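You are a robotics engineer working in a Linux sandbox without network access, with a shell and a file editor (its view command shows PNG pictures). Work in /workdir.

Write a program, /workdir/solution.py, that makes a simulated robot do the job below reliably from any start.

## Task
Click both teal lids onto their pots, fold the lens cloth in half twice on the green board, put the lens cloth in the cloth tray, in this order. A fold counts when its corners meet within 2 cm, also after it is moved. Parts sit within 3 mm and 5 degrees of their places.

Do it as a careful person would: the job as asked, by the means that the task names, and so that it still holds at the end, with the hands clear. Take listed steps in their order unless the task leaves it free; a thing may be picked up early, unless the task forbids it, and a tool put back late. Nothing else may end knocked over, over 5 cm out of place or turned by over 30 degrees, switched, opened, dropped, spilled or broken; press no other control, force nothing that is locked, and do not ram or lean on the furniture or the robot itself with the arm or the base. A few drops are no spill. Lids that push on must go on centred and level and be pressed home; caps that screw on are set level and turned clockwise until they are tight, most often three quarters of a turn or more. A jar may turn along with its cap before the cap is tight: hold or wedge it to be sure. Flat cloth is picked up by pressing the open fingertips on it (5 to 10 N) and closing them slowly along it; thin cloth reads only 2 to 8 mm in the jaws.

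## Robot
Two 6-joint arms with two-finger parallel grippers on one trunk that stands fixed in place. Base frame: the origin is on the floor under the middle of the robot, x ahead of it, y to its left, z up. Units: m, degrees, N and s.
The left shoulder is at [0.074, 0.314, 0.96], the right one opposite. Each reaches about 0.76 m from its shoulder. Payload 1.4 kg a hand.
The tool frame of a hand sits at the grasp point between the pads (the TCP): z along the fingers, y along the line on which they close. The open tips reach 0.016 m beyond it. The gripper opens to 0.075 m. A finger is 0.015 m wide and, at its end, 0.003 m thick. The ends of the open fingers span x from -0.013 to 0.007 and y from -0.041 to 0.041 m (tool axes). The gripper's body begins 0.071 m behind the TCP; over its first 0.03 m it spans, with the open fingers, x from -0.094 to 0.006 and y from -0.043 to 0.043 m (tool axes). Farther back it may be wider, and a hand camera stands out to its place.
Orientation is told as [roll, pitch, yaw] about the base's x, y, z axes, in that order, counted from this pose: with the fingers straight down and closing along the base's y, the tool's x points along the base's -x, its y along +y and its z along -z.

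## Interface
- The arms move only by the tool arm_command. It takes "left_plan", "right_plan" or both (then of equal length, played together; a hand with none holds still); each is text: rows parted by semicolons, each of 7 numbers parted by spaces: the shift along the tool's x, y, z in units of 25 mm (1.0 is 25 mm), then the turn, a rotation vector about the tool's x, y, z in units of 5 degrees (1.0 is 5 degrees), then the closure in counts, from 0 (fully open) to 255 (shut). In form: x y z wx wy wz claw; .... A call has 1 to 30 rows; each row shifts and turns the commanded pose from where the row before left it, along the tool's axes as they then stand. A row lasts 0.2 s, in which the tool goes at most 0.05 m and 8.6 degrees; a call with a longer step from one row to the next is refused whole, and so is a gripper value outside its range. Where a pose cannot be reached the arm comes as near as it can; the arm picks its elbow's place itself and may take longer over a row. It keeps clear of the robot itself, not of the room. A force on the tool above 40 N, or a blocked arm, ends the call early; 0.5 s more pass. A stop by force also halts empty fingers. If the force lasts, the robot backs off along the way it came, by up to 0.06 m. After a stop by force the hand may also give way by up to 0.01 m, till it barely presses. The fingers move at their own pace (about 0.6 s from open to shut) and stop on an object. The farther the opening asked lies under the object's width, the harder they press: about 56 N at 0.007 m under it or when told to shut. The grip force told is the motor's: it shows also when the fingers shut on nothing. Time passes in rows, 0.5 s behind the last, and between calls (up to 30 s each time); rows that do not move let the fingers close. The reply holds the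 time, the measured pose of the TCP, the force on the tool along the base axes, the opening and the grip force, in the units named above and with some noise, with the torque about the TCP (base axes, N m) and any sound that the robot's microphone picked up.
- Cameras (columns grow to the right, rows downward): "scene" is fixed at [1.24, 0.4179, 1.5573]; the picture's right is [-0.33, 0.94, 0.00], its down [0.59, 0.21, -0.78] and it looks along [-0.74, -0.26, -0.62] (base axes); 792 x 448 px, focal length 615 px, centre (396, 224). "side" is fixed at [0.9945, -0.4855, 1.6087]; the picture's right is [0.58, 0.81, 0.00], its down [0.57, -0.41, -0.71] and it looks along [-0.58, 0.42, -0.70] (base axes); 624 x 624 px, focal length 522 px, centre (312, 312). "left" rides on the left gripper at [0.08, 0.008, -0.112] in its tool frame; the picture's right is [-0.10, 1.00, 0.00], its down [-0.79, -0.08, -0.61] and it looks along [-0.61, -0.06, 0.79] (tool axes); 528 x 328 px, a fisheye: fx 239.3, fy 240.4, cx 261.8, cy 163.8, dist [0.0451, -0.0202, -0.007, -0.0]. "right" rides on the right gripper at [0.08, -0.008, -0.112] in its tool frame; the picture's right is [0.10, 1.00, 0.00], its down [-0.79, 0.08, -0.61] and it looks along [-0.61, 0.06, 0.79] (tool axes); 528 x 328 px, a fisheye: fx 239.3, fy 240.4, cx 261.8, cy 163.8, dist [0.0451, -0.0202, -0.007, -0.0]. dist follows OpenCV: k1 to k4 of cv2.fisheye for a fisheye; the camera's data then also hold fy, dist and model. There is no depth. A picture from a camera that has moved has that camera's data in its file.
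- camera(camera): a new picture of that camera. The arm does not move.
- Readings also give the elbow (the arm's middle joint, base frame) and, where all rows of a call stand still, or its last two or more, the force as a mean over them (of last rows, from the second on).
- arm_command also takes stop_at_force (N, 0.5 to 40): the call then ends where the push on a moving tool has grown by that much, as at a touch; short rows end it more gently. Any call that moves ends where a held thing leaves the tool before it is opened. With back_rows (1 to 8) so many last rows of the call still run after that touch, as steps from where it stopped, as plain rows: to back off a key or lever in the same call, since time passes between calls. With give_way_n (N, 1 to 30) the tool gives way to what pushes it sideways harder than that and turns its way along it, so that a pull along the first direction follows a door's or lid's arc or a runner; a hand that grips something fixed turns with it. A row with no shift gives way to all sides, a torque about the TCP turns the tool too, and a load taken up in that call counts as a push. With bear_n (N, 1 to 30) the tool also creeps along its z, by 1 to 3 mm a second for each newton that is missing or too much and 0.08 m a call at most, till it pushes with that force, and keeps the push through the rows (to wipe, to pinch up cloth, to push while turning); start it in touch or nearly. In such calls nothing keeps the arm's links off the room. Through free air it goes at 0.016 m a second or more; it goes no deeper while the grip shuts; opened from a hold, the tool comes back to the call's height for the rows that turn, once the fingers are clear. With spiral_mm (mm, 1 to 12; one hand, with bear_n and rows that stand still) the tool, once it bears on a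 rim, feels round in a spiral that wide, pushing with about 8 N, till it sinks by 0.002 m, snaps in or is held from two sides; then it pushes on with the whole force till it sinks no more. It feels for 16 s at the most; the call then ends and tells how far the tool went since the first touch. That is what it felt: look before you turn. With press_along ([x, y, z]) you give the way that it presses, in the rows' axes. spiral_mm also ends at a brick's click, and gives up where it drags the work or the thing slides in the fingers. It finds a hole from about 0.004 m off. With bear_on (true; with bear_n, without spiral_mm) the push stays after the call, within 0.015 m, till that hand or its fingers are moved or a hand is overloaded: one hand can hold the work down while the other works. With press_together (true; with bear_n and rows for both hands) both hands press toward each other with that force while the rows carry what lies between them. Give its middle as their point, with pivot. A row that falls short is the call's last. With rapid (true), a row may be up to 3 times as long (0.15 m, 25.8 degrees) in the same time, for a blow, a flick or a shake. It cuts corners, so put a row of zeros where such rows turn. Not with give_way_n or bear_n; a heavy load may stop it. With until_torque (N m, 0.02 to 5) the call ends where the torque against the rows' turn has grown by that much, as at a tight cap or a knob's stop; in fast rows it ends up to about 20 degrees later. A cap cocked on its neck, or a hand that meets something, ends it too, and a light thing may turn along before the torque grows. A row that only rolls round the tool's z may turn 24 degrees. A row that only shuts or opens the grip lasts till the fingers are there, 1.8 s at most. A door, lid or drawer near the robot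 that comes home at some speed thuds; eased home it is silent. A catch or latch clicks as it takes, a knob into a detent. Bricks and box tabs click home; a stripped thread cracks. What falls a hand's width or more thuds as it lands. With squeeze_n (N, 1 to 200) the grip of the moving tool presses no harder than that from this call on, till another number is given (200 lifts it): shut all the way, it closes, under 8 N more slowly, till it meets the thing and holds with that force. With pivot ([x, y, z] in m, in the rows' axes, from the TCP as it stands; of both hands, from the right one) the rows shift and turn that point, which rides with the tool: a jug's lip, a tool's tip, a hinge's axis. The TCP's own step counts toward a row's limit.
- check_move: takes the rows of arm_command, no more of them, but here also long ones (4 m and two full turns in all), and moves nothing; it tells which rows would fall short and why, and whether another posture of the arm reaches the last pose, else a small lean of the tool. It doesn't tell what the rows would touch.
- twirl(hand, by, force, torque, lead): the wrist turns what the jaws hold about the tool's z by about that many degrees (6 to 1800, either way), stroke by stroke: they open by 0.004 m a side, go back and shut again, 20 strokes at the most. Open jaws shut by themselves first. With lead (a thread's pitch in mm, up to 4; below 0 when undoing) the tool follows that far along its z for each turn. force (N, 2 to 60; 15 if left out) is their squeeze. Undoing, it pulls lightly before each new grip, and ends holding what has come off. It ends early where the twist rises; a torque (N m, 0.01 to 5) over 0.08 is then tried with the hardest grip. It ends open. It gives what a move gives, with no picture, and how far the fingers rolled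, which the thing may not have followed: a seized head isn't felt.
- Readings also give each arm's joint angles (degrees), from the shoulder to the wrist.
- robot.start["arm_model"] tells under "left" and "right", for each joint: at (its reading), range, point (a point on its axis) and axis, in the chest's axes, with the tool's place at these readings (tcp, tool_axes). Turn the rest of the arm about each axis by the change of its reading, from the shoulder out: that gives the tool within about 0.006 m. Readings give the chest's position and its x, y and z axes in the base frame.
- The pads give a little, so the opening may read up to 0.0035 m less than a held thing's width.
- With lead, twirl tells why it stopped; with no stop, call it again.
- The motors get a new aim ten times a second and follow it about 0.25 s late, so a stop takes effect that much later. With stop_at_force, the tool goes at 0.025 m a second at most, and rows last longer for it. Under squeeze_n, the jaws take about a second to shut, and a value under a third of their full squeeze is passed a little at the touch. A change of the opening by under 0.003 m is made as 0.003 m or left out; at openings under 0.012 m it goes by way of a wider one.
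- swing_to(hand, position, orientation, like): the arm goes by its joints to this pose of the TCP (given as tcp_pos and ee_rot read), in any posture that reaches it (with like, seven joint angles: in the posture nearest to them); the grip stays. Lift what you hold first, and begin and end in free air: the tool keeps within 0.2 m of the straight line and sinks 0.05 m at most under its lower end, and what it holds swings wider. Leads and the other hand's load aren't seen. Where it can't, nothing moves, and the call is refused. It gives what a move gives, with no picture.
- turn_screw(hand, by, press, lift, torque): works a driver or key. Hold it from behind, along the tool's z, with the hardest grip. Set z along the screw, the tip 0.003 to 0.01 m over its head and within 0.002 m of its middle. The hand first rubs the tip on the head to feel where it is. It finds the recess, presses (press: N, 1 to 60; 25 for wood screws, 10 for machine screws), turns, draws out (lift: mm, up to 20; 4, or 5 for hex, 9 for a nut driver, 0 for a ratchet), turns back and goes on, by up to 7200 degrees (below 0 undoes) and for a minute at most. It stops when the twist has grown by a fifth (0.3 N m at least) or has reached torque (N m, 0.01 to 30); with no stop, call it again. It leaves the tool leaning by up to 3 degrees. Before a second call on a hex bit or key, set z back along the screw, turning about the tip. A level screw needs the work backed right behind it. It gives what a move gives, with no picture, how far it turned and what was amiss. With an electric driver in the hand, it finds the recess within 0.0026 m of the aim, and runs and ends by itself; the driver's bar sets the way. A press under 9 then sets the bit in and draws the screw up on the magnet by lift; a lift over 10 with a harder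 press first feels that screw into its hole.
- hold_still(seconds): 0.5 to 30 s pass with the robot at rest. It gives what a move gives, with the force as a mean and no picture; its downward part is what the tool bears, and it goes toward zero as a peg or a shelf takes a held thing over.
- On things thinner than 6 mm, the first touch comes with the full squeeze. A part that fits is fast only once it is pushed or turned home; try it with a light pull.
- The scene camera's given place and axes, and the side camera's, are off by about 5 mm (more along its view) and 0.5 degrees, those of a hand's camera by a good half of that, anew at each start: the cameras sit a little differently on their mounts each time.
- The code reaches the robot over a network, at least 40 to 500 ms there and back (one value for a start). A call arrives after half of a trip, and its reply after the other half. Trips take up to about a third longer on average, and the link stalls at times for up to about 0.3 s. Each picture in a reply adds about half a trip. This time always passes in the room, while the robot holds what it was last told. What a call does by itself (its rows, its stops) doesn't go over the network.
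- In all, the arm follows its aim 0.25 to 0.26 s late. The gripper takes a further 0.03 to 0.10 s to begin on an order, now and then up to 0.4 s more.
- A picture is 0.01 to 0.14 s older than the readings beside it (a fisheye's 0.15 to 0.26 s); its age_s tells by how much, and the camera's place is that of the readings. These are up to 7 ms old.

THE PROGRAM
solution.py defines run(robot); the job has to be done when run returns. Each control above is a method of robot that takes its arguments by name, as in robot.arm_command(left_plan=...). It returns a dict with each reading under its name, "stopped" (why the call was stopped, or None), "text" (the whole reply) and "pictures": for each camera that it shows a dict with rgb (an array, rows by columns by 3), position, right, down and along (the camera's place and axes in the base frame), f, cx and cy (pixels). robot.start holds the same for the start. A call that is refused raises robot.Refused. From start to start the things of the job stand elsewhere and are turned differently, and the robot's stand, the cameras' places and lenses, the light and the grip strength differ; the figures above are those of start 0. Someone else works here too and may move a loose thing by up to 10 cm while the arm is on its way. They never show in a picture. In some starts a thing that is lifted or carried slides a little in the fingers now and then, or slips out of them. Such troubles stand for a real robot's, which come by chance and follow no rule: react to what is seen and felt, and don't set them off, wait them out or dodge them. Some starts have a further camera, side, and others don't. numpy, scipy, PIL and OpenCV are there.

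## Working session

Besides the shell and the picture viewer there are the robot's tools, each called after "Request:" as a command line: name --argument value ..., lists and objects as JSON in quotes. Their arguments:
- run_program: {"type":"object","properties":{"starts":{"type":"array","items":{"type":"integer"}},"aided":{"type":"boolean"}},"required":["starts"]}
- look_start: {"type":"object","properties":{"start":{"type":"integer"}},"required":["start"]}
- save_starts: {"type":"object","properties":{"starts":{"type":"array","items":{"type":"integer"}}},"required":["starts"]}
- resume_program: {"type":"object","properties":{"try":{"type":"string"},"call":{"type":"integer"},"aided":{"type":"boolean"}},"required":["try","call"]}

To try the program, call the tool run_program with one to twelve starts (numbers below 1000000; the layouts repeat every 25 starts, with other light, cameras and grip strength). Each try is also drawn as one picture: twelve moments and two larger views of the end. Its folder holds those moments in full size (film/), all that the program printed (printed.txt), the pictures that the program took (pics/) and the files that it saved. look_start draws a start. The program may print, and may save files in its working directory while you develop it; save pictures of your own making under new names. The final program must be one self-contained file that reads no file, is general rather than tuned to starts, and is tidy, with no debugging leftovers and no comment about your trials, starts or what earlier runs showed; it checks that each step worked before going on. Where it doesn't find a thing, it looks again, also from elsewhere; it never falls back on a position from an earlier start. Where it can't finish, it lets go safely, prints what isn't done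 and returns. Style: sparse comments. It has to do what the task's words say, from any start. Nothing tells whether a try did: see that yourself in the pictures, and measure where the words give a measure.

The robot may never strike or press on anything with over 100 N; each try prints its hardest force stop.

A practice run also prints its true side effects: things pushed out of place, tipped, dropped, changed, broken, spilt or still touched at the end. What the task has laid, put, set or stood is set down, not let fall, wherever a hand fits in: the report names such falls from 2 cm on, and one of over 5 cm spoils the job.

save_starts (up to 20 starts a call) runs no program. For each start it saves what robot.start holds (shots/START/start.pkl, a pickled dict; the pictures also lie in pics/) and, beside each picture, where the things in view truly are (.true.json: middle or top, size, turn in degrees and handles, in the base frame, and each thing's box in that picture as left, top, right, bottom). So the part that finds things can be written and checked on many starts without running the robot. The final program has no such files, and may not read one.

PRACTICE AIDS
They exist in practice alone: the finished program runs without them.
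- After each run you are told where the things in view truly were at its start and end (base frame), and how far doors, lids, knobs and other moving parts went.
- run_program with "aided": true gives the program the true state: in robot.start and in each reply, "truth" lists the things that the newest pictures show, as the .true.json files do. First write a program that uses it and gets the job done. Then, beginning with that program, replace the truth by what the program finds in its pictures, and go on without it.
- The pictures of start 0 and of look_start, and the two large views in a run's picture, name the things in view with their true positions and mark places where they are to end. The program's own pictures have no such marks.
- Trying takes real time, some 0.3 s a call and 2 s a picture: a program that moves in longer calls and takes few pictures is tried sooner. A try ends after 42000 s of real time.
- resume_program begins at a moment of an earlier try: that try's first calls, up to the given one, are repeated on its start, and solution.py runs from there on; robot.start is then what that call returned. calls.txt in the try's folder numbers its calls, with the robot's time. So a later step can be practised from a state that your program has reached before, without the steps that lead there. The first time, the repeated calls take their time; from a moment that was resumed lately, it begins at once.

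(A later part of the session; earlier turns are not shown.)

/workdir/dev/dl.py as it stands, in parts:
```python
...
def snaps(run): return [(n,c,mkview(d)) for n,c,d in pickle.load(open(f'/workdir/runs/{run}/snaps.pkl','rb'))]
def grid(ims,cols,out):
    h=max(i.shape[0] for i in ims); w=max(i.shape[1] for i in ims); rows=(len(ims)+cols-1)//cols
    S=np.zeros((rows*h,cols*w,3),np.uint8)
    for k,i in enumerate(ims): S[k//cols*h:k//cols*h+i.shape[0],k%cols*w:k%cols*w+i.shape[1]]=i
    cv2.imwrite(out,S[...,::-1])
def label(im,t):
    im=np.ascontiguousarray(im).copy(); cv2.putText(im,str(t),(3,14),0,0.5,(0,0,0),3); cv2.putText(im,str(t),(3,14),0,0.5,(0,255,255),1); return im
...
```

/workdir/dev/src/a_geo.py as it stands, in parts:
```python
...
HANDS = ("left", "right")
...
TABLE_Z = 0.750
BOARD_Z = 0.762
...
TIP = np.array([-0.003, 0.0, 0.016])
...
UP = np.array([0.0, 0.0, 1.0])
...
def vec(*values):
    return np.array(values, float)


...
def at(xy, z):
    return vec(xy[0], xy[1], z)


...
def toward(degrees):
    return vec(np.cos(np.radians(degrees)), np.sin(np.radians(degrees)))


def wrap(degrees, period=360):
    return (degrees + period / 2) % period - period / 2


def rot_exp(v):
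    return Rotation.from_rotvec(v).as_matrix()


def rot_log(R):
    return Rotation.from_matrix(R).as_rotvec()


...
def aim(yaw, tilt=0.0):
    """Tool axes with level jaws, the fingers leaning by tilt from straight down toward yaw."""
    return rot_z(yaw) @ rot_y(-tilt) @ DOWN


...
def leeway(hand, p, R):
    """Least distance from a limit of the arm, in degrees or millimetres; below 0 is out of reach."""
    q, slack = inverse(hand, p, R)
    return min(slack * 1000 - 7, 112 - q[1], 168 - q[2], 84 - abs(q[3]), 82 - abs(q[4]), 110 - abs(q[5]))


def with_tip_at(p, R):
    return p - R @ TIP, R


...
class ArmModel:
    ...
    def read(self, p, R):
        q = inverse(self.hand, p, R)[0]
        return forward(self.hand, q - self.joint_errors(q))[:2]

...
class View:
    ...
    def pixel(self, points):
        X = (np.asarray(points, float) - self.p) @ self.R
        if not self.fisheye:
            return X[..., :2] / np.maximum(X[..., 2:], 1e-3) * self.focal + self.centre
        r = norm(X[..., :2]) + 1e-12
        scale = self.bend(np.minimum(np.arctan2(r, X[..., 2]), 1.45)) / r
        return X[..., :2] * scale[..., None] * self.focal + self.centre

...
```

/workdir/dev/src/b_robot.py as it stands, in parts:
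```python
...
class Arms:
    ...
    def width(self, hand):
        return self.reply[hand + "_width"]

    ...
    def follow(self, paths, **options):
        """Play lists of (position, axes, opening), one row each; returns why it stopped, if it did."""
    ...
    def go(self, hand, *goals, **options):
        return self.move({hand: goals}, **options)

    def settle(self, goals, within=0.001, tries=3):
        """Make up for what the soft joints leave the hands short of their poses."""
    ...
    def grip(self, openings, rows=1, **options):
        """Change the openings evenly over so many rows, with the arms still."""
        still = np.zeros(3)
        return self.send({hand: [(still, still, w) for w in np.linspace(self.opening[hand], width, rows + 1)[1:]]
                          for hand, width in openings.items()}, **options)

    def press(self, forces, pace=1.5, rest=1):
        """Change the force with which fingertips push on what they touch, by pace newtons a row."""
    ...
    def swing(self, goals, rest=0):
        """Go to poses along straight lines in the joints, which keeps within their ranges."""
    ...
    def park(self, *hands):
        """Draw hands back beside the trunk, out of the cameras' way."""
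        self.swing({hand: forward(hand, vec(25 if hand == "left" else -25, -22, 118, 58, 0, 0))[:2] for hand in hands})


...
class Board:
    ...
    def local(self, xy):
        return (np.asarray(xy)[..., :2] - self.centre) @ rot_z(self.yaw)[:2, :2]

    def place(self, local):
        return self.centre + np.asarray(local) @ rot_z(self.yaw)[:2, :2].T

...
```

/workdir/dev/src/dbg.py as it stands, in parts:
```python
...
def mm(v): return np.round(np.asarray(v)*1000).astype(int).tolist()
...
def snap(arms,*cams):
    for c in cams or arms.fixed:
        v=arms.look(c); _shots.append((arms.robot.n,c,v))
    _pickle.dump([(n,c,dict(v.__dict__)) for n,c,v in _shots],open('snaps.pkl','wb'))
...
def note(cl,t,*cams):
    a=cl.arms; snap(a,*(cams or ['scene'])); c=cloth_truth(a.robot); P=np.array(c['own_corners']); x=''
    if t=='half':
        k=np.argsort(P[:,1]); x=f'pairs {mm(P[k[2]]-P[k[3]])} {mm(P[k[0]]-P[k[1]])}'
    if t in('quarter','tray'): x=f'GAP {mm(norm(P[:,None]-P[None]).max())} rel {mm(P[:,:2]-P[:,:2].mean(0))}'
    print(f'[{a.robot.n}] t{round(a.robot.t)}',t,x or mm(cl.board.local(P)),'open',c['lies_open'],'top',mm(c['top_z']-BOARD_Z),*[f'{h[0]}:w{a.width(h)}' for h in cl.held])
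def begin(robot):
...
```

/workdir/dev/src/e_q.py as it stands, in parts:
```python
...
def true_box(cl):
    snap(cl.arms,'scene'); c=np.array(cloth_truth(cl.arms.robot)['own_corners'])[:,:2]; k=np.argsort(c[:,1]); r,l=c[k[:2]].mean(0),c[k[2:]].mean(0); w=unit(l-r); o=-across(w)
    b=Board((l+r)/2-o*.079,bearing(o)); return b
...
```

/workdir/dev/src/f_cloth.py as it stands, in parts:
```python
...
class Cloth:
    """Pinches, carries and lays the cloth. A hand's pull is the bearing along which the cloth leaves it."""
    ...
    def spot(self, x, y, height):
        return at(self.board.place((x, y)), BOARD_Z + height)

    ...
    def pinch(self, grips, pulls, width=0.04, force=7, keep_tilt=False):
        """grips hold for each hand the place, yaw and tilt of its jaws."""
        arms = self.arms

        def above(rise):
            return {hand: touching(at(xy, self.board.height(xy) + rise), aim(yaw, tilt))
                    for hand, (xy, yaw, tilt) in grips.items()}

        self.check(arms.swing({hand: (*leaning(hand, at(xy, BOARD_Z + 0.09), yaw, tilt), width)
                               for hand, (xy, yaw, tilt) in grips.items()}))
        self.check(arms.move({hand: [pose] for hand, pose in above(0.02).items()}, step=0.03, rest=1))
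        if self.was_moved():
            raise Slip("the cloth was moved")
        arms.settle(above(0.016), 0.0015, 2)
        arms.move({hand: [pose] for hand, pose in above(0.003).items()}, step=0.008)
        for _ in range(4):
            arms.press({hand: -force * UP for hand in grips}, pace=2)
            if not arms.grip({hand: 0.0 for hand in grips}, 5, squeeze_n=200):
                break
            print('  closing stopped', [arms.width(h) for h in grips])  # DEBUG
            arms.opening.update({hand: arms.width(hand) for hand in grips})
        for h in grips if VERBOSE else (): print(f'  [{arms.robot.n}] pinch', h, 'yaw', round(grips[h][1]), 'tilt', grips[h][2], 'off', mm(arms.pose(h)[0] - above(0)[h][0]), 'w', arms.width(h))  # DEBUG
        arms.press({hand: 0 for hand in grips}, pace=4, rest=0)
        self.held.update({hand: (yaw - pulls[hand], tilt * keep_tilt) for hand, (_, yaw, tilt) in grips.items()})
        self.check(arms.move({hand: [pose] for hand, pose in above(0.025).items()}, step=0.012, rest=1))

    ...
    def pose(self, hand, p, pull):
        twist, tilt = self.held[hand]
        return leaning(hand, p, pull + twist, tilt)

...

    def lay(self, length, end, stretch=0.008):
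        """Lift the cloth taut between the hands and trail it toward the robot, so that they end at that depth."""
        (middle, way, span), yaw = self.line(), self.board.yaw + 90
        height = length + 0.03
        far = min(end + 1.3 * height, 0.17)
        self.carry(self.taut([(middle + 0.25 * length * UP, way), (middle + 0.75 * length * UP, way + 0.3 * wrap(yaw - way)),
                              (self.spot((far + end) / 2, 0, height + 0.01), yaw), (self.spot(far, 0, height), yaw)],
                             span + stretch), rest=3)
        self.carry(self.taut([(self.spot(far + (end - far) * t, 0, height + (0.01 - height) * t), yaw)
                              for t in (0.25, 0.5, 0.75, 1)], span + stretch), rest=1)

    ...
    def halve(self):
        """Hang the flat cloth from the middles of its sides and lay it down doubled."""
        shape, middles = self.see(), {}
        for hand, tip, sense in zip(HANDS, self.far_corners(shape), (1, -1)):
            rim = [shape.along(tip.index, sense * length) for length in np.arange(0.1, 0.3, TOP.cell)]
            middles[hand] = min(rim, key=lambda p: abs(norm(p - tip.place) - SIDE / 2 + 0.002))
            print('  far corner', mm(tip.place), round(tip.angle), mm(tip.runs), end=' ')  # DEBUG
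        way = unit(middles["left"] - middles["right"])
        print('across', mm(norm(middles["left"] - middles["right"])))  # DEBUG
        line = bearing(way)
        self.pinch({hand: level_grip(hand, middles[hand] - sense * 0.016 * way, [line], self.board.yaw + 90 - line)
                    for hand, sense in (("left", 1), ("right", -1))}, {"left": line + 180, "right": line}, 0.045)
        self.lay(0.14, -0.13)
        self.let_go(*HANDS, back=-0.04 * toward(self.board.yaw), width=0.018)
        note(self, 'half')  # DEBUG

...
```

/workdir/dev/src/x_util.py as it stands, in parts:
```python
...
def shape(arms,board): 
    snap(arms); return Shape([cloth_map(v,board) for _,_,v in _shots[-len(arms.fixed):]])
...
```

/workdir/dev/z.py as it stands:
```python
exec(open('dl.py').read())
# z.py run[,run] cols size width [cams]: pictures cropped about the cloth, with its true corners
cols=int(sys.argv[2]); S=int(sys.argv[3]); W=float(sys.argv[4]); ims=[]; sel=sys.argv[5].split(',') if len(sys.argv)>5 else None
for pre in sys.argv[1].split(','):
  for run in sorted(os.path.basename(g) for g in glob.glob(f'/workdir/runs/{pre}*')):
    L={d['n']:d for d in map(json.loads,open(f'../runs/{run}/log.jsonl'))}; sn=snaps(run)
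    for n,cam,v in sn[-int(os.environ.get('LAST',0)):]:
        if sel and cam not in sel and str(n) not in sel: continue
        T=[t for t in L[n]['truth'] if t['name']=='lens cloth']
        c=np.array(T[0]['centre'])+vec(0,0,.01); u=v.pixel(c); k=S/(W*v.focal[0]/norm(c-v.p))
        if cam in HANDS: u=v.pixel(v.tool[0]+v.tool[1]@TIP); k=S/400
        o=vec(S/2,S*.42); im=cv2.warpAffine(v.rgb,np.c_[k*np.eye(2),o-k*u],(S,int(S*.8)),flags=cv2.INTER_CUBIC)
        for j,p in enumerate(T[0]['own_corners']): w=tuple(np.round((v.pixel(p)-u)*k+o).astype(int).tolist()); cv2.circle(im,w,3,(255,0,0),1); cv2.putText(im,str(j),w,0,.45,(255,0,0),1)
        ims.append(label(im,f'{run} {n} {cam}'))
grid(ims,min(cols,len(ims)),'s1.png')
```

View /workdir/start0/pics/000_scene.png

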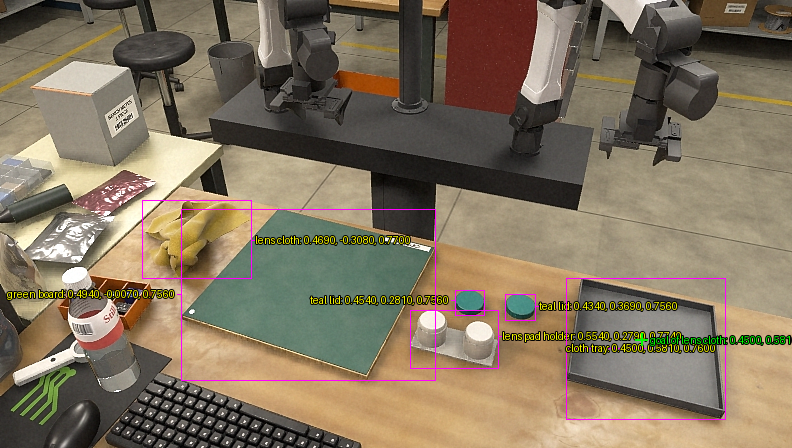

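```bash
cd /workdir/dev; python3 - <<'E'
import re
s=open('src/f_cloth.py').read()
s=s.replace("def lay(self, length, end, stretch=0.008):","def lay(self, length, end, stretch=0.008, side=0.0):")
s=s.replace("(self.spot((far + end) / 2, 0, height + 0.01), yaw), (self.spot(far, 0, height), yaw)]","(self.spot((far + end) / 2, side, height + 0.01), yaw), (self.spot(far, side, height), yaw)]")
s=s.replace("self.spot(far + (end - far) * t, 0, height","self.spot(far + (end - far) * t, side, height")
s=s.replace("self.lay(0.14, -0.13)","self.lay(0.14, -0.14, side=-0.042)")
open('src/f_cloth.py','w').write(s)
E
cat >> src/e_q.py <<'E'
def rolled(h,p,yaw,roll,least=0):
    Q=rot_exp(at(toward(yaw),0)*np.radians(roll))
    return max((with_tip_at(p,Q@aim(yaw,t)) for t in np.arange(least,60,2.5)),key=lambda q:min(leeway(h,*q),4))
def faces(cl,b,roll=45,w=.03,x=0,depth=.012,pics=True):
    arms=cl.arms; h='right'; yaw=b.yaw; o,Y=at(toward(yaw),0),at(toward(yaw+90),0); c=Y*np.cos(np.radians(roll))+UP*np.sin(np.radians(roll))
    E=at(b.place((x,-.158)),TABLE_Z); print('overhang',mm(-.18-cl.board.local(E)[1]))
    low=lambda y,z,w=w:rolled(h,E+Y*y+UP*z+c*w/2,yaw,roll)
    def say(t,g): print(f'[{arms.robot.n}]',t,'off',mm(arms.pose(h)[0]-g[0]),np.round(np.degrees(rot_log(arms.pose(h)[1]@g[1].T)),1),'w',arms.width(h)); pics and snap(arms,h,'side')
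    arms.swing({h:(*low(-.025,.09),w)}); arms.go(h,low(-.015,.012),step=.025,rest=1); arms.settle({h:low(-.015,.012)}); say('hover',low(-.015,.012))
    arms.go(h,low(-.015,-.006),step=.005,rest=1); g=low(-.015,0); say('touch',g); dz=arms.pose(h)[0][2]-g[0][2]; E=E+UP*dz
    arms.go(h,low(-.012,.005),step=.01); arms.settle({h:low(-.012,.003)}); arms.go(h,low(depth,.003),step=.006,rest=1); arms.settle({h:low(depth,.003)}); say('in',low(depth,.003))
    arms.go(h,low(depth+.004,.018),step=.005,rest=1); say('up',low(depth+.004,.018))
    st=arms.follow({h:[(*low(depth+.004+.004*t,.018+.004*t,w*(1-t)),w*(1-t)) for t in np.linspace(0,1,6)[1:]]+[(*low(depth+.008,.022,0),0)]*2},squeeze_n=200); say('shut',low(depth+.008,.022,0))
    return E+Y*(depth+.008)+UP*(.022-dz)
def flip(cl,b,P,roll=45,end_roll=-40,x=0,land=.016,low=.012,high=.135,stops=(2,4,6,8)):
    arms=cl.arms; h='right'; G=at(b.place((x,.158-land)),BOARD_Z+low); Y=at(toward(b.yaw+90),0)
    arc=[rolled(h,P+(G-P)*(1-np.cos(a))/2+UP*high*np.sin(a),b.yaw,np.clip(90-np.degrees(a),end_roll,roll)) for a in np.radians(np.arange(22.5,181,22.5))]
    print('leeway',[round(leeway(h,*p)) for p in arc])
    for i,j in zip((0,)+stops,stops): arms.go(h,*arc[i:j],step=.025,rest=1); note(cl,'flip','scene')
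    arms.settle({h:arc[-1]}); note(cl,'quarter','scene',h); arms.grip({h:.014},2); p,R=arc[-1]
    arms.go(h,(p+.03*Y+.012*UP,R),(p+.04*Y+.07*UP,R),step=.012); arms.park(h); note(cl,'quarter','scene','side')
E
cat > src/e_p.py <<'E'
def run(robot):
    arms,board=begin(robot); cl=Cloth(arms,board); cl.halve(); b=true_box(cl); flip(cl,b,faces(cl,b))
E
./b e_q.py e_p.py; ls ../runs | tail -3
```

```text
built
042_start4
043_start4
044_start4
```

Request:
resume_program --try "041_start4" --call 57 --aided true

```text
start 4: the program crashed; ended at 141 s after 14 calls; force stops 0; side effects: optics cloth is still touched; picture: runs/045_start4/film.png
truly, at the start (base frame, m): lens pad holder middle [0.509, 0.213, 0.774], turned 112.0 degrees; teal lid middle [0.382, 0.276, 0.756], turned -100.0 degrees; teal lid middle [0.393, 0.153, 0.756], turned -74.0 degrees; lens cloth middle [0.418, -0.41, 0.772], its own corners [[0.516, -0.393, 0.751], [0.463, -0.47, 0.752], [0.437, -0.455, 0.792], [0.312, -0.302, 0.751]], 30% lying open; green board top [0.468, -0.102, 0.762], turned -84.0 degrees; cloth tray top [0.385, 0.45, 0.754], turned -92.0 degrees; cloth tray middle [0.385, 0.45, 0.76], turned -92.0 degrees; green board middle [0.468, -0.102, 0.756], turned -84.0 degrees; memory chip middle [0.604, 0.594, 0.757], turned -90.0 degrees; microchip middle [0.604, 0.646, 0.757], turned -90.0 degrees
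truly, at the end (base frame, m): lens pad holder middle [0.509, 0.213, 0.774], turned 112.0 degrees; teal lid middle [0.382, 0.276, 0.756], turned -100.0 degrees; teal lid middle [0.393, 0.153, 0.756], turned -74.0 degrees; lens cloth middle [0.4, -0.095, 0.766], its own corners [[0.526, 0.074, 0.763], [0.319, 0.043, 0.764], [0.324, -0.253, 0.768], [0.546, -0.242, 0.763]], 78% lying open; green board top [0.468, -0.102, 0.762], turned -84.0 degrees; cloth tray top [0.385, 0.45, 0.754], turned -92.0 degrees; green board middle [0.468, -0.102, 0.756], turned -84.0 degrees; relay middle [0.599, -0.396, 0.765], turned -82.0 degrees; relay middle [0.635, -0.391, 0.765], turned -82.0 degrees; terminal block middle [0.607, -0.438, 0.76], turned -82.0 degrees; open parts tray middle [0.625, -0.435, 0.767], turned -82.0 degrees; terminal block middle [0.639, -0.433, 0.76], turned -82.0 degrees; capacitor middle [0.614, -0.479, 0.77], turned -82.0 degrees; capacitor middle [0.647, -0.474, 0.77], turned -82.0 degrees; water bottle middle [0.748, -0.312, 0.864], turned -125.0 degrees; cloth tray middle [0.385, 0.45, 0.76], turned -92.0 degrees
  far corner [543, 70] 92 [298, 326]   far corner [547, -254] 95 [328, 268] across 304
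  closing stopped [0.0092, 0.0119]
  [12] pinch left yaw -89 tilt 0.0 off [0, -1, 7] w 0.002
  [12] pinch right yaw 91 tilt 0.0 off [4, 1, 4] w 0.0017
Traceback (most recent call last):
  File "solution.py", line 1359, in run
    arms,board=begin(robot); cl=Cloth(arms,board); cl.halve(); b=true_box(cl); flip(cl,b,faces(cl,b))
                                                   ~~~~~~~~^^
  File "solution.py", line 1221, in halve
    self.pinch({hand: level_grip(hand, middles[hand] - sense * 0.016 * way, [line], self.board.yaw + 90 - line)
    ~~~~~~~~~~^^^^^^^^^^^^^^^^^^^^^^^^^^^^^^^^^^^^^^^^^^^^^^^^^^^^^^^^^^^^^^^^^^^^^^^^^^^^^^^^^^^^^^^^^^^^^^^^^
  File "solution.py", line 1106, in pinch
    self.check(arms.move({hand: [pose] for hand, pose in above(0.025).items()}, step=0.012, rest=1))
    ~~~~~~~~~~^^^^^^^^^^^^^^^^^^^^^^^^^^^^^^^^^^^^^^^^^^^^^^^^^^^^^^^^^^^^^^^^^^^^^^^^^^^^^^^^^^^^^^
  File "solution.py", line 1080, in check
    raise Slip(stopped or "the cloth is not in the fingers")
<run_path>.Slip: the cloth is not in the fingers
```

```bash
cd /workdir/dev; python3 z.py 045 5 380 .42
```

```text
Traceback (most recent call last):
  File "/workdir/dev/z.py", line 6, in <module>
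    L={d['n']:d for d in map(json.loads,open(f'../runs/{run}/log.jsonl'))}; sn=snaps(run)
                                                                               ~~~~~^^^^^
  File "<string>", line 10, in snaps
FileNotFoundError: [Errno 2] No such file or directory: '/workdir/runs/045_start4/snaps.pkl'
```

View /workdir/dev/s1.png

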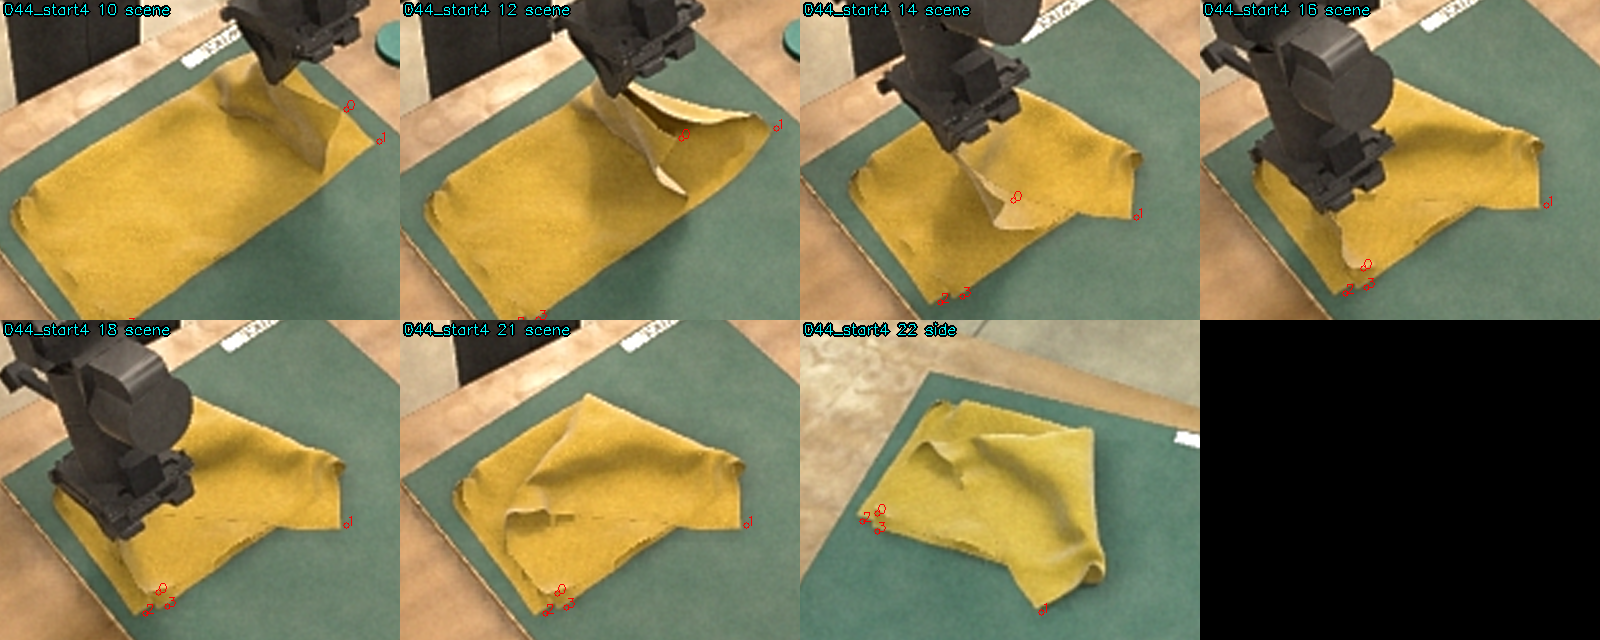

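```bash
cd /workdir/dev; python3 lg.py ../runs/045_start4 1 14 2>&1 | cut -c1-260; cat lg.py; ls ../runs/045_start4 ../runs/045_start4/film
```

```text
3 116.5 {'left_plan': 16, 'right_plan': 16} l [0.3876, 0.0535, 0.8611] F[-2.8, 1.8, -0.1] w0.0445 f0.0 r [0.3971, -0.2288, 0.8679] F[-0.4, 0.1, 0.0] w0.0456 f0.1  
4 117.9 {'left_plan': 4, 'right_plan': 4} l [0.3896, 0.0515, 0.7955] F[0.4, -0.6, 0.3] w0.0445 f0.1 r [0.3976, -0.2269, 0.7981] F[0.3, -0.2, 0.2] w0.0456 f0.2  
6 119.0 {'left_plan': 1, 'right_plan': 1} l [0.3875, 0.0509, 0.7904] F[0.1, 0.3, 0.9] w0.0445 f0.1 r [0.394, -0.2291, 0.7916] F[-1.1, -1.3, 0.2] w0.0456 f0.1  
7 119.7 {'left_plan': 1, 'right_plan': 1} l [0.3866, 0.0492, 0.7881] F[-1.3, 2.1, 1.7] w0.0445 f0.0 r [0.3935, -0.2285, 0.7907] F[-1.7, -0.2, 1.1] w0.0456 f0.1  
8 120.7 {'left_plan': 2, 'right_plan': 2} l [0.3894, 0.0475, 0.7807] F[1.4, -1.2, 5.0] w0.0445 f0.1 r [0.3954, -0.227, 0.7799] F[-1.1, 0.9, 2.4] w0.0452 f0.1  
9 122.3 {'left_plan': 5, 'right_plan': 5} l [0.3882, 0.047, 0.7797] F[-0.4, 0.7, 7.8] w0.0445 f0.1 r [0.395, -0.2271, 0.779] F[-0.9, -0.1, 8.2] w0.0452 f0.0  
10 124.8 {'left_plan': 5, 'right_plan': 5, 'squeeze_n': 200} l [0.3862, 0.0489, 0.7813] F[-0.04, -0.28, 8.92] w0.0092 f0.1 r [0.4009, -0.2272, 0.7805] F[-0.37, -0.03, 7.31] w0.0119 f0.1 stopped in row 4 (left hand): the held thing left the tool; the commanded 
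11 126.4 {'left_plan': 5, 'right_plan': 5} l [0.3866, 0.0488, 0.7797] F[0.1, -1.3, 8.7] w0.0092 f0.1 r [0.4002, -0.2271, 0.7792] F[0.6, -0.5, 6.5] w0.0119 f0.0  
12 138.6 {'left_plan': 5, 'right_plan': 5, 'squeeze_n': 200} l [0.3873, 0.0488, 0.7797] F[0.41, -0.56, 7.59] w0.002 f59.0 r [0.399, -0.2268, 0.7791] F[0.49, 0.13, 6.83] w0.0017 f0.0  
13 139.6 {'left_plan': 2, 'right_plan': 2} l [0.3866, 0.0487, 0.7807] F[-2.4, 1.7, 0.9] w0.002 f59.1 r [0.3994, -0.2276, 0.7806] F[-0.4, 0.6, -0.1] w0.002 f0.0  
14 140.8 {'left_plan': 3, 'right_plan': 3} l [0.3876, 0.0503, 0.7924] F[-0.5, -0.1, 0.2] w0.002 f59.3 r [0.3926, -0.2291, 0.795] F[2.1, 0.1, -1.3] w0.0 f45.5  
import json,sys
run,a,b=sys.argv[1],int(sys.argv[2]),int(sys.argv[3])
for l in open(f'/workdir/runs/{run}/log.jsonl'):
    d=json.loads(l)
    if a<=d['n']<=b and 'time' in d:
        print(d['n'],d['time'],d['args'],*[f"{h[0]} {d[h+'_tcp_pos']} F{d.get(h+'_mean force',d[h+'_force'])} w{d[h+'_width']} f{d[h+'_finger_force']}" for h in('left','right') if h+'_plan' in d['args']],d['stopped'] or '',d.get('heard',''))
../runs/045_start4:
calls.txt
film
film.png
log.jsonl
pics
printed.txt
solution.py

../runs/045_start4/film:
00_0s.png
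01_12s.png
02_25s.png
03_36s.png
04_48s.png
05_64s.png
06_77s.png
07_91s.png
08_107s.png
09_112s.png
10_125s.png
11_141s.png
```

View /workdir/runs/045_start4/film.png

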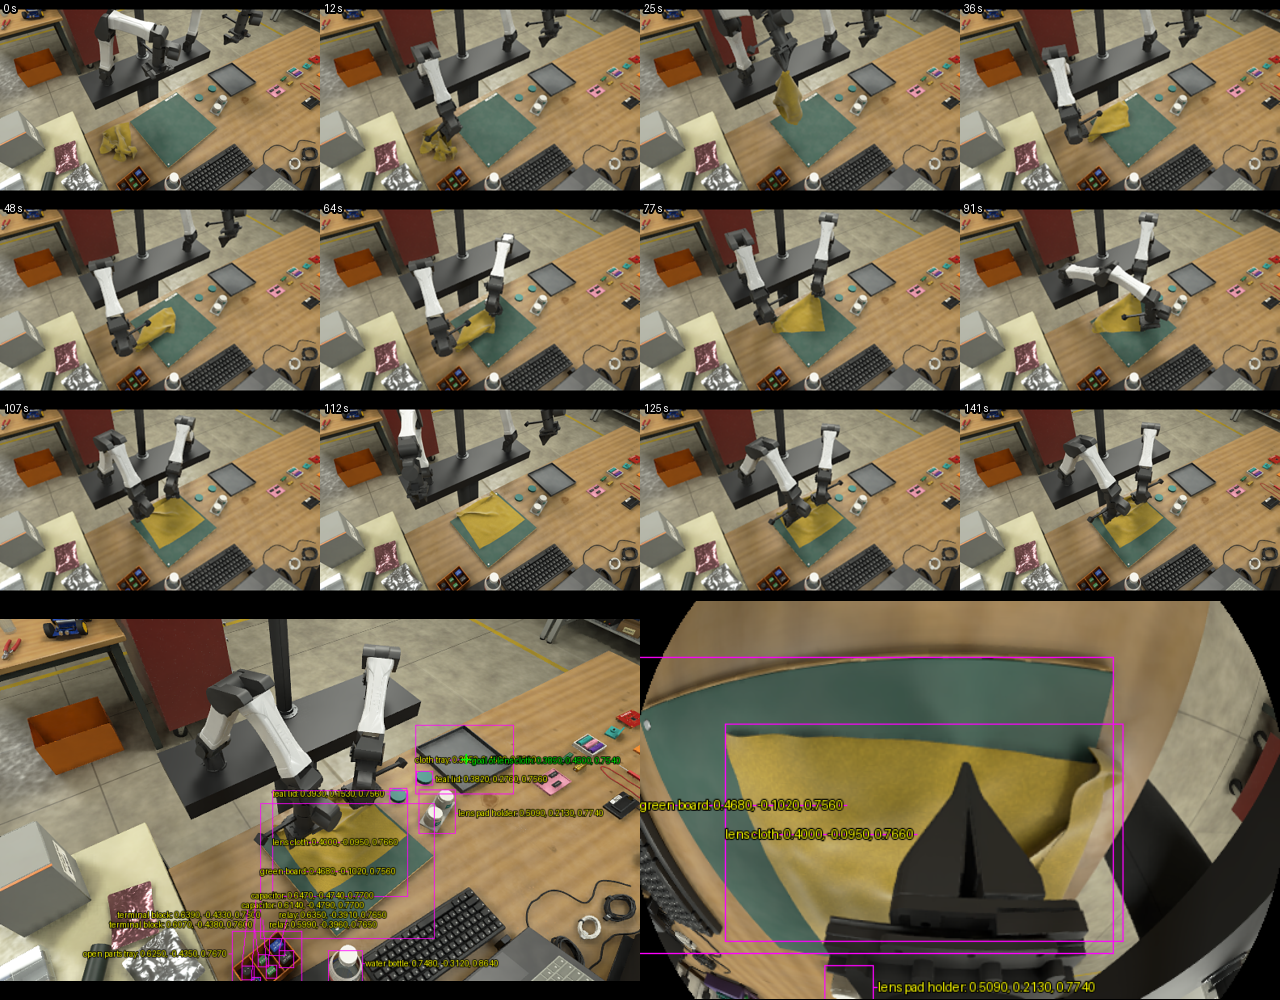

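```bash
cd /workdir/dev; python3 - <<'E'
import json
for run in ('041_start4','045_start4'):
  for l in open(f'/workdir/runs/{run}/log.jsonl'):
    d=json.loads(l)
    if d['call']=='camera' and (run[:3]=='045' or 56<=d['n']<=66):
        c=[t for t in d['truth'] if t['name']=='lens cloth'][0]; print(run,d['n'],c['own_corners'],c['lies_open'])
E
ls ../runs/045_start4/pics | head -20; python3 - <<'E'
import cv2,glob,numpy as np
a=cv2.imread('/workdir/runs/045_start4/film/09_112s.png'); b=cv2.imread('/workdir/runs/045_start4/film/10_125s.png'); print(a.shape)
p=sorted(glob.glob('/workdir/runs/045_start4/pics/*scene.png')); c=cv2.imread(p[0]); 
h,w=a.shape[:2]; cr=lambda i:cv2.resize(i[int(h*.3):int(h*.85),int(w*.3):int(w*.75)],(600,420))
cv2.imwrite('/workdir/dev/s1.png',np.hstack([cr(a),cv2.resize(c[150:400,100:460],(600,420))]))
E
```

```text
041_start4 57 [[0.54, 0.073, 0.763], [0.294, 0.041, 0.764], [0.324, -0.253, 0.768], [0.55, -0.245, 0.763]] 0.81
041_start4 58 [[0.54, 0.073, 0.763], [0.294, 0.041, 0.764], [0.324, -0.253, 0.768], [0.55, -0.245, 0.763]] 0.81
041_start4 59 [[0.54, 0.073, 0.763], [0.294, 0.041, 0.764], [0.324, -0.253, 0.768], [0.55, -0.245, 0.763]] 0.81
041_start4 62 [[0.54, 0.073, 0.763], [0.294, 0.041, 0.764], [0.324, -0.253, 0.768], [0.55, -0.245, 0.763]] 0.81
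045_start4 1 [[0.54, 0.073, 0.763], [0.294, 0.041, 0.764], [0.324, -0.253, 0.768], [0.55, -0.245, 0.763]] 0.81
045_start4 2 [[0.54, 0.073, 0.763], [0.294, 0.041, 0.764], [0.324, -0.253, 0.768], [0.55, -0.245, 0.763]] 0.81
045_start4 5 [[0.54, 0.073, 0.763], [0.294, 0.041, 0.764], [0.324, -0.253, 0.768], [0.55, -0.245, 0.763]] 0.81
074_scene.json
074_scene.png
075_scene.json
075_scene.png
076_side.json
076_side.png
079_scene.json
079_scene.png
(400, 640, 3)
```

View /workdir/dev/s1.png

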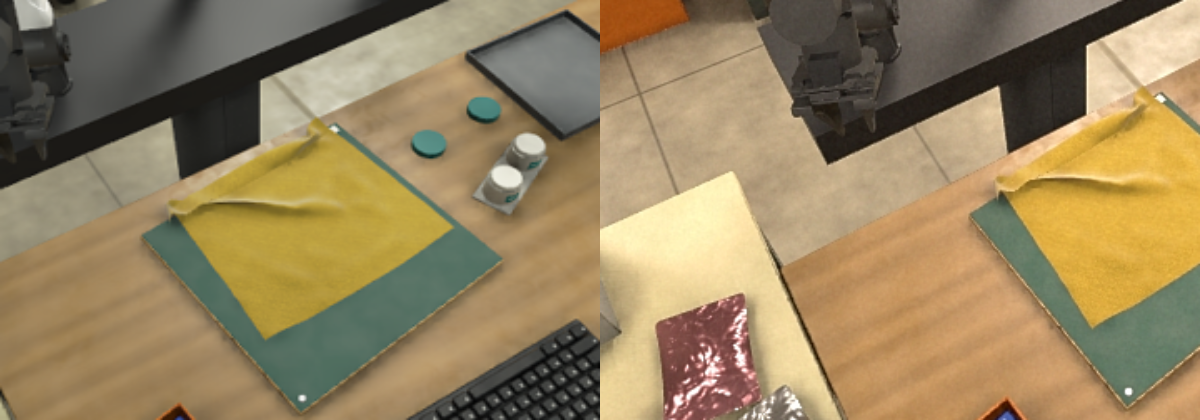

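```bash
cd /workdir/dev; python3 - <<'E'
s=open('src/f_cloth.py').read()
s=s.replace("""        for _ in range(4):
            arms.press({hand: -force * UP for hand in grips}, pace=2)
            if not arms.grip({hand: 0.0 for hand in grips}, 5, squeeze_n=200):
                break
""","""        for rows in (5, 1, 1):
            arms.press({hand: -force * UP for hand in grips}, pace=2)
            if not arms.grip({hand: 0.0 for hand in grips}, rows, squeeze_n=200):
                break
""").replace("            arms.opening.update({hand: arms.width(hand) for hand in grips})\n","            arms.opening.update({hand: arms.width(hand) for hand in grips})\n")
open('src/f_cloth.py','w').write(s)
E
./b e_q.py e_p.py
```

```text
built
```

Request:
resume_program --try "041_start4" --call 57 --aided true

```text
start 4: the program ran to its end; ended at 192 s after 64 calls; force stops 0; side effects: none; picture: runs/046_start4/film.png
truly, at the start (base frame, m): lens pad holder middle [0.509, 0.213, 0.774], turned 112.0 degrees; teal lid middle [0.382, 0.276, 0.756], turned -100.0 degrees; teal lid middle [0.393, 0.153, 0.756], turned -74.0 degrees; lens cloth middle [0.418, -0.41, 0.772], its own corners [[0.516, -0.393, 0.751], [0.463, -0.47, 0.752], [0.437, -0.455, 0.792], [0.312, -0.302, 0.751]], 30% lying open; green board top [0.468, -0.102, 0.762], turned -84.0 degrees; cloth tray top [0.385, 0.45, 0.754], turned -92.0 degrees; cloth tray middle [0.385, 0.45, 0.76], turned -92.0 degrees; green board middle [0.468, -0.102, 0.756], turned -84.0 degrees; memory chip middle [0.604, 0.594, 0.757], turned -90.0 degrees; microchip middle [0.604, 0.646, 0.757], turned -90.0 degrees
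truly, at the end (base frame, m): lens pad holder middle [0.509, 0.213, 0.774], turned 112.0 degrees; teal lid middle [0.382, 0.276, 0.756], turned -100.0 degrees; teal lid middle [0.393, 0.153, 0.756], turned -74.0 degrees; lens cloth middle [0.415, -0.066, 0.769], its own corners [[0.468, 0.044, 0.763], [0.456, -0.006, 0.763], [0.513, -0.14, 0.769], [0.458, 0.038, 0.774]], 30% lying open; green board top [0.468, -0.102, 0.762], turned -84.0 degrees; cloth tray top [0.385, 0.45, 0.754], turned -92.0 degrees; cloth tray middle [0.385, 0.45, 0.76], turned -92.0 degrees; antistatic bag middle [0.33, -0.66, 0.761], turned -100.0 degrees; relay middle [0.599, -0.396, 0.765], turned -82.0 degrees; antistatic bag middle [0.5, -0.635, 0.77], turned -78.0 degrees; terminal block middle [0.607, -0.438, 0.76], turned -82.0 degrees; capacitor middle [0.614, -0.479, 0.77], turned -82.0 degrees; open parts tray middle [0.625, -0.435, 0.767], turned -82.0 degrees; green board middle [0.468, -0.102, 0.756], turned -84.0 degrees; relay middle [0.635, -0.391, 0.765], turned -82.0 degrees; terminal block middle [0.639, -0.433, 0.76], turned -82.0 degrees
  far corner [543, 69] 93 [294, 326]   far corner [547, -254] 95 [326, 262] across 304
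  closing stopped [0.0122, 0.0095]
  [12] pinch left yaw -89 tilt 0.0 off [-2, -2, 7] w 0.002
  [12] pinch right yaw 91 tilt 0.0 off [0, 0, 4] w 0.002
[20] t153 half pairs [-13, -19, 0] [-1, -1, -1] open 0.5 top 11
overhang 19
[26] hover off [0, 1, -2] [0.2 0.1 0.2] w 0.0303
[29] touch off [0, 0, 4] [-0.1  0.2 -0.1] w 0.0303
[38] in off [0, 0, 0] [-0.   0.1  0.1] w 0.0303
[41] up off [1, -1, -1] [-0.2 -0.3  0.1] w 0.0303
[44] shut off [1, 4, 5] [ 0.2 -0.2 -0.3] w 0.0017
leeway [15, 13, 19, 12, 5, 5, 8, 8]
[48] t174 flip [[14, 120], [-1, 103], [11, -191], [-22, -160]] open 0.47 top 107
[50] t177 flip [[14, 120], [-1, 103], [44, -91], [0, -47]] open 0.37 top 156
[52] t179 flip [[14, 120], [-1, 103], [48, -64], [-20, 95]] open 0.33 top 112
[54] t181 flip [[14, 120], [-1, 103], [45, -61], [-11, 121]] open 0.31 top 42
[59] t184 quarter GAP 185 rel [[-4, 49], [-15, 29], [47, -124], [-27, 46]] open 0.31 top 41
[64] t191 quarter GAP 190 rel [[-6, 60], [-18, 10], [39, -124], [-16, 54]] open 0.3 top 40
```

```bash
cd /workdir/dev; rm -f s1.png; python3 z.py 046 5 380 .42
```

```text
(no output)
```

View /workdir/dev/s1.png

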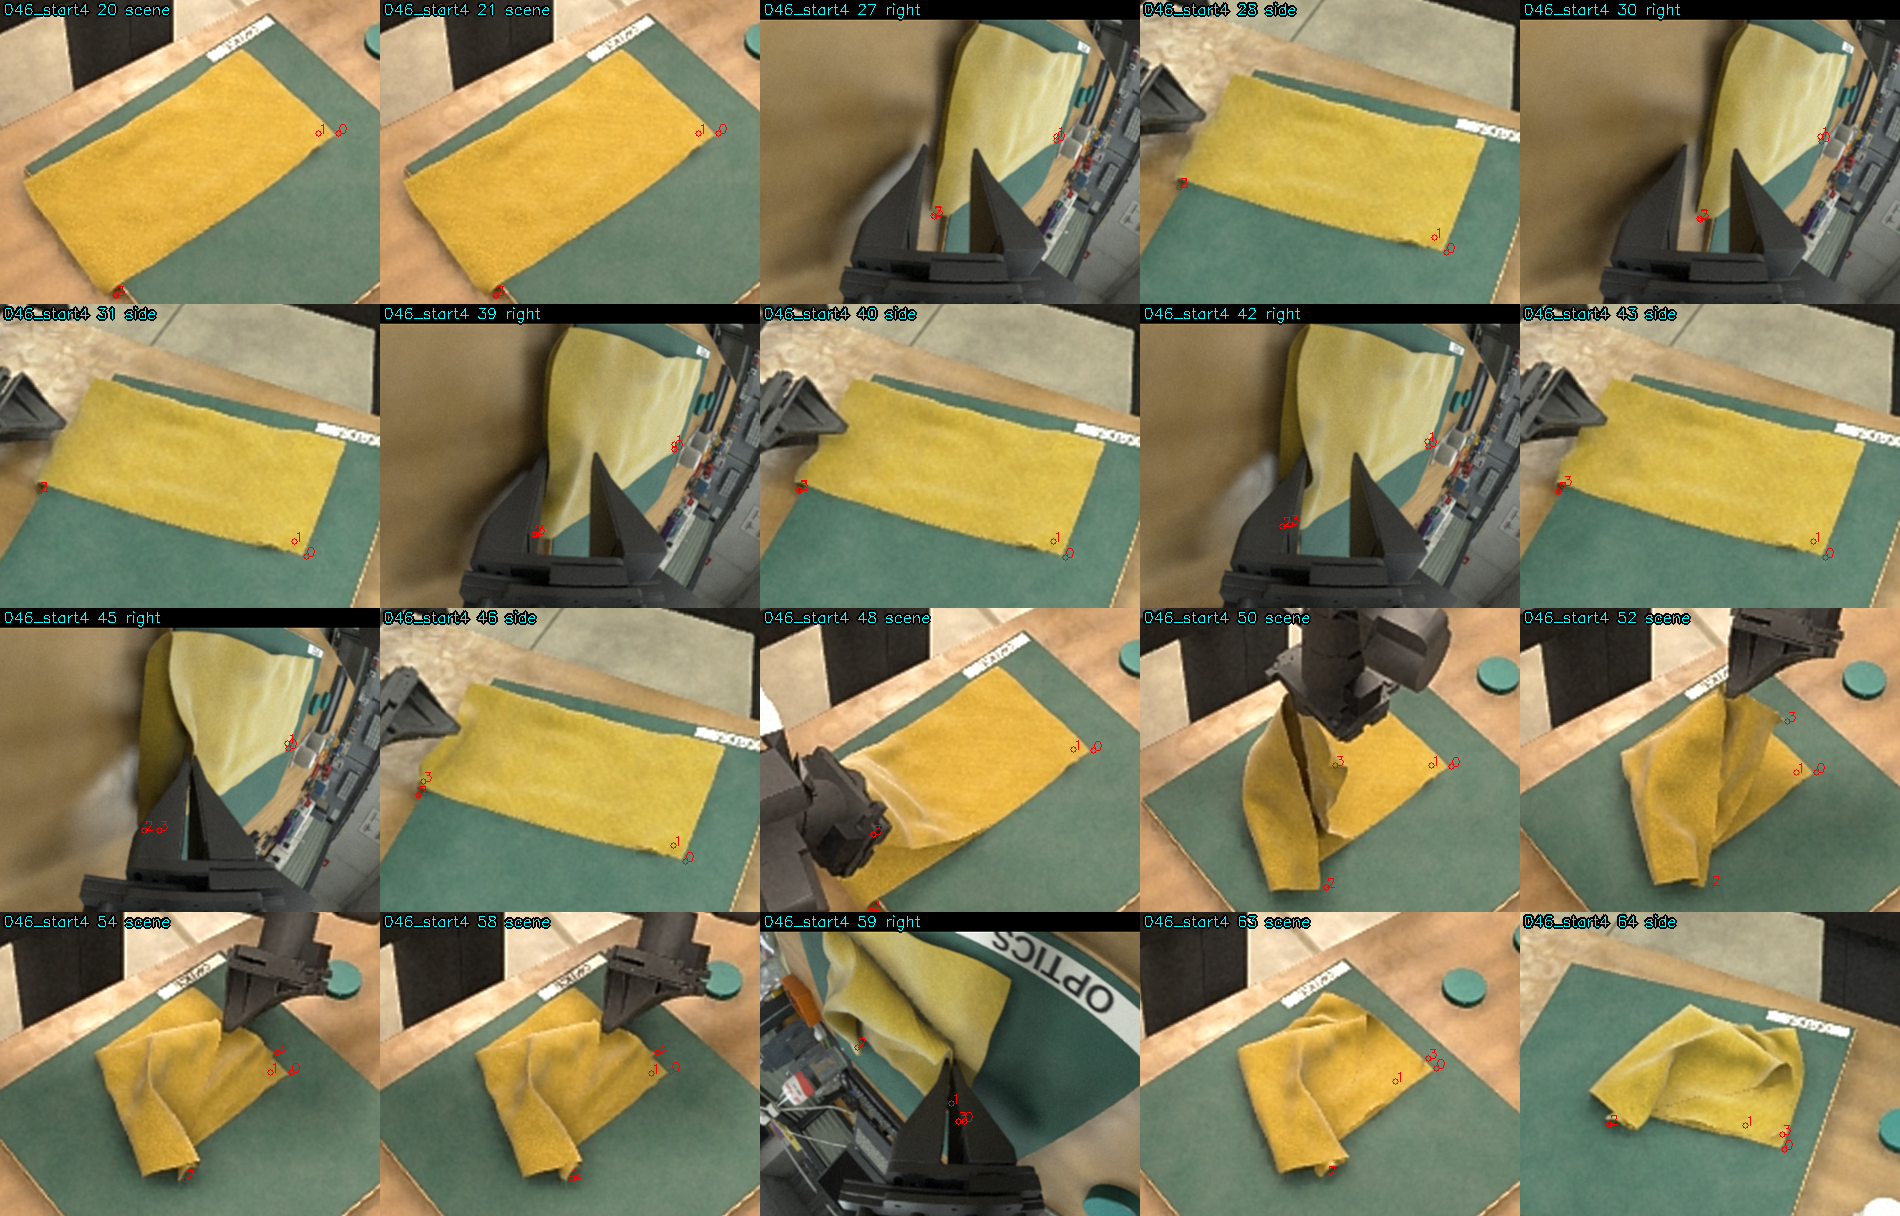

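```bash
cd /workdir/dev; cat dl.py; cat > zz.py <<'E'
exec(open('dl.py').read())
# zz.py run ns size px: hand pictures zoomed about the fingertips, with the board's edge drawn
run=sys.argv[1]; ns=[int(v) for v in sys.argv[2].split(',')]; S=int(sys.argv[3]); px=float(sys.argv[4]); ims=[]
L={d['n']:d for d in map(json.loads,open(f'../runs/{run}/log.jsonl'))}; tip=None
for n,cam,v in snaps(run):
    if cam in HANDS: tip=v.tool[0]+v.tool[1]@TIP
    if n not in ns: continue
    u=v.pixel(tip); k=S/px*(1 if cam in HANDS else 2.2); o=vec(S/2,S*.4)
    im=cv2.warpAffine(v.rgb,np.c_[k*np.eye(2),o-k*u],(S,int(S*.8)),flags=cv2.INTER_CUBIC)
    b=[t for t in L[n]['truth'] if t['name']=='green board'][0]; B=Board(b['centre'][:2],wrap(b['yaw'],90))
    for x in np.arange(-.17,.17,.01): cv2.circle(im,tuple(np.round((v.pixel(at(B.place((x,-.18)),BOARD_Z))-u)*k+o).astype(int).tolist()),1,(255,0,0),-1)
    cv2.circle(im,tuple(o.astype(int).tolist()),2,(0,255,255),-1)
    ims.append(label(im,f'{n} {cam}'))
grid(ims,min(4,len(ims)),'s1.png')
E
python3 zz.py 046_start4 30,39,42,45,31,40,43,46 450 170
```

```text
import json,glob,os,pickle,sys
for _f in os.environ.get('MODS','a_geo b_robot').split(): exec(open(f'/workdir/dev/src/{_f}.py').read())
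np.set_printoptions(suppress=True,linewidth=200)
def loadpic(f):
    d=json.load(open(f[:-4]+'.json')); d['rgb']=cv2.imread(f)[...,::-1].copy(); return d
def start(s): return pickle.load(open(f'/workdir/shots/{s}/start.pkl','rb'))
def truth(s,n): return [t for t in json.load(open(f'/workdir/shots/{s}/pics/000_scene.true.json'))['things'] if t['name']==n and 'centre' in t]
def mkview(d):
    v=View.__new__(View); v.__dict__.update(d); return v
def snaps(run): return [(n,c,mkview(d)) for n,c,d in pickle.load(open(f'/workdir/runs/{run}/snaps.pkl','rb'))]
def grid(ims,cols,out):
    h=max(i.shape[0] for i in ims); w=max(i.shape[1] for i in ims); rows=(len(ims)+cols-1)//cols
    S=np.zeros((rows*h,cols*w,3),np.uint8)
    for k,i in enumerate(ims): S[k//cols*h:k//cols*h+i.shape[0],k%cols*w:k%cols*w+i.shape[1]]=i
    cv2.imwrite(out,S[...,::-1])
def label(im,t):
    im=np.ascontiguousarray(im).copy(); cv2.putText(im,str(t),(3,14),0,0.5,(0,0,0),3); cv2.putText(im,str(t),(3,14),0,0.5,(0,255,255),1); return im
def mm(v): return np.round(np.asarray(v)*1000).astype(int).tolist()
class Replay:
    def __init__(s,run,st):
        s.start=start(st); s.files=sorted(f for f in glob.glob(f'/workdir/runs/{run}/pics/*.png') if not os.path.basename(f).startswith('000')); s.i=0
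        s.last=s.start
    def camera(s,camera):
        f=s.files[s.i]; s.i+=1; assert camera in f,(camera,f); return {'pictures':{camera:loadpic(f)}}
    def arm_command(s,**k): return s.start
def topimg(v,m,half,z=.757,cell=.001):
    P=Plan(np.asarray(m)-half,np.asarray(m)+half,cell); im,ok=P.draw(v,v.rgb,z); im=np.ascontiguousarray((im*ok[...,None].astype(np.uint8))[::-1,::-1].transpose(1,0,2))
    def px(p): i=P.index(np.asarray(p)[...,:2]); return np.round(np.stack([im.shape[1]-1-i[...,1],im.shape[0]-1-i[...,0]],-1)).astype(np.int32)
    return im,px
```

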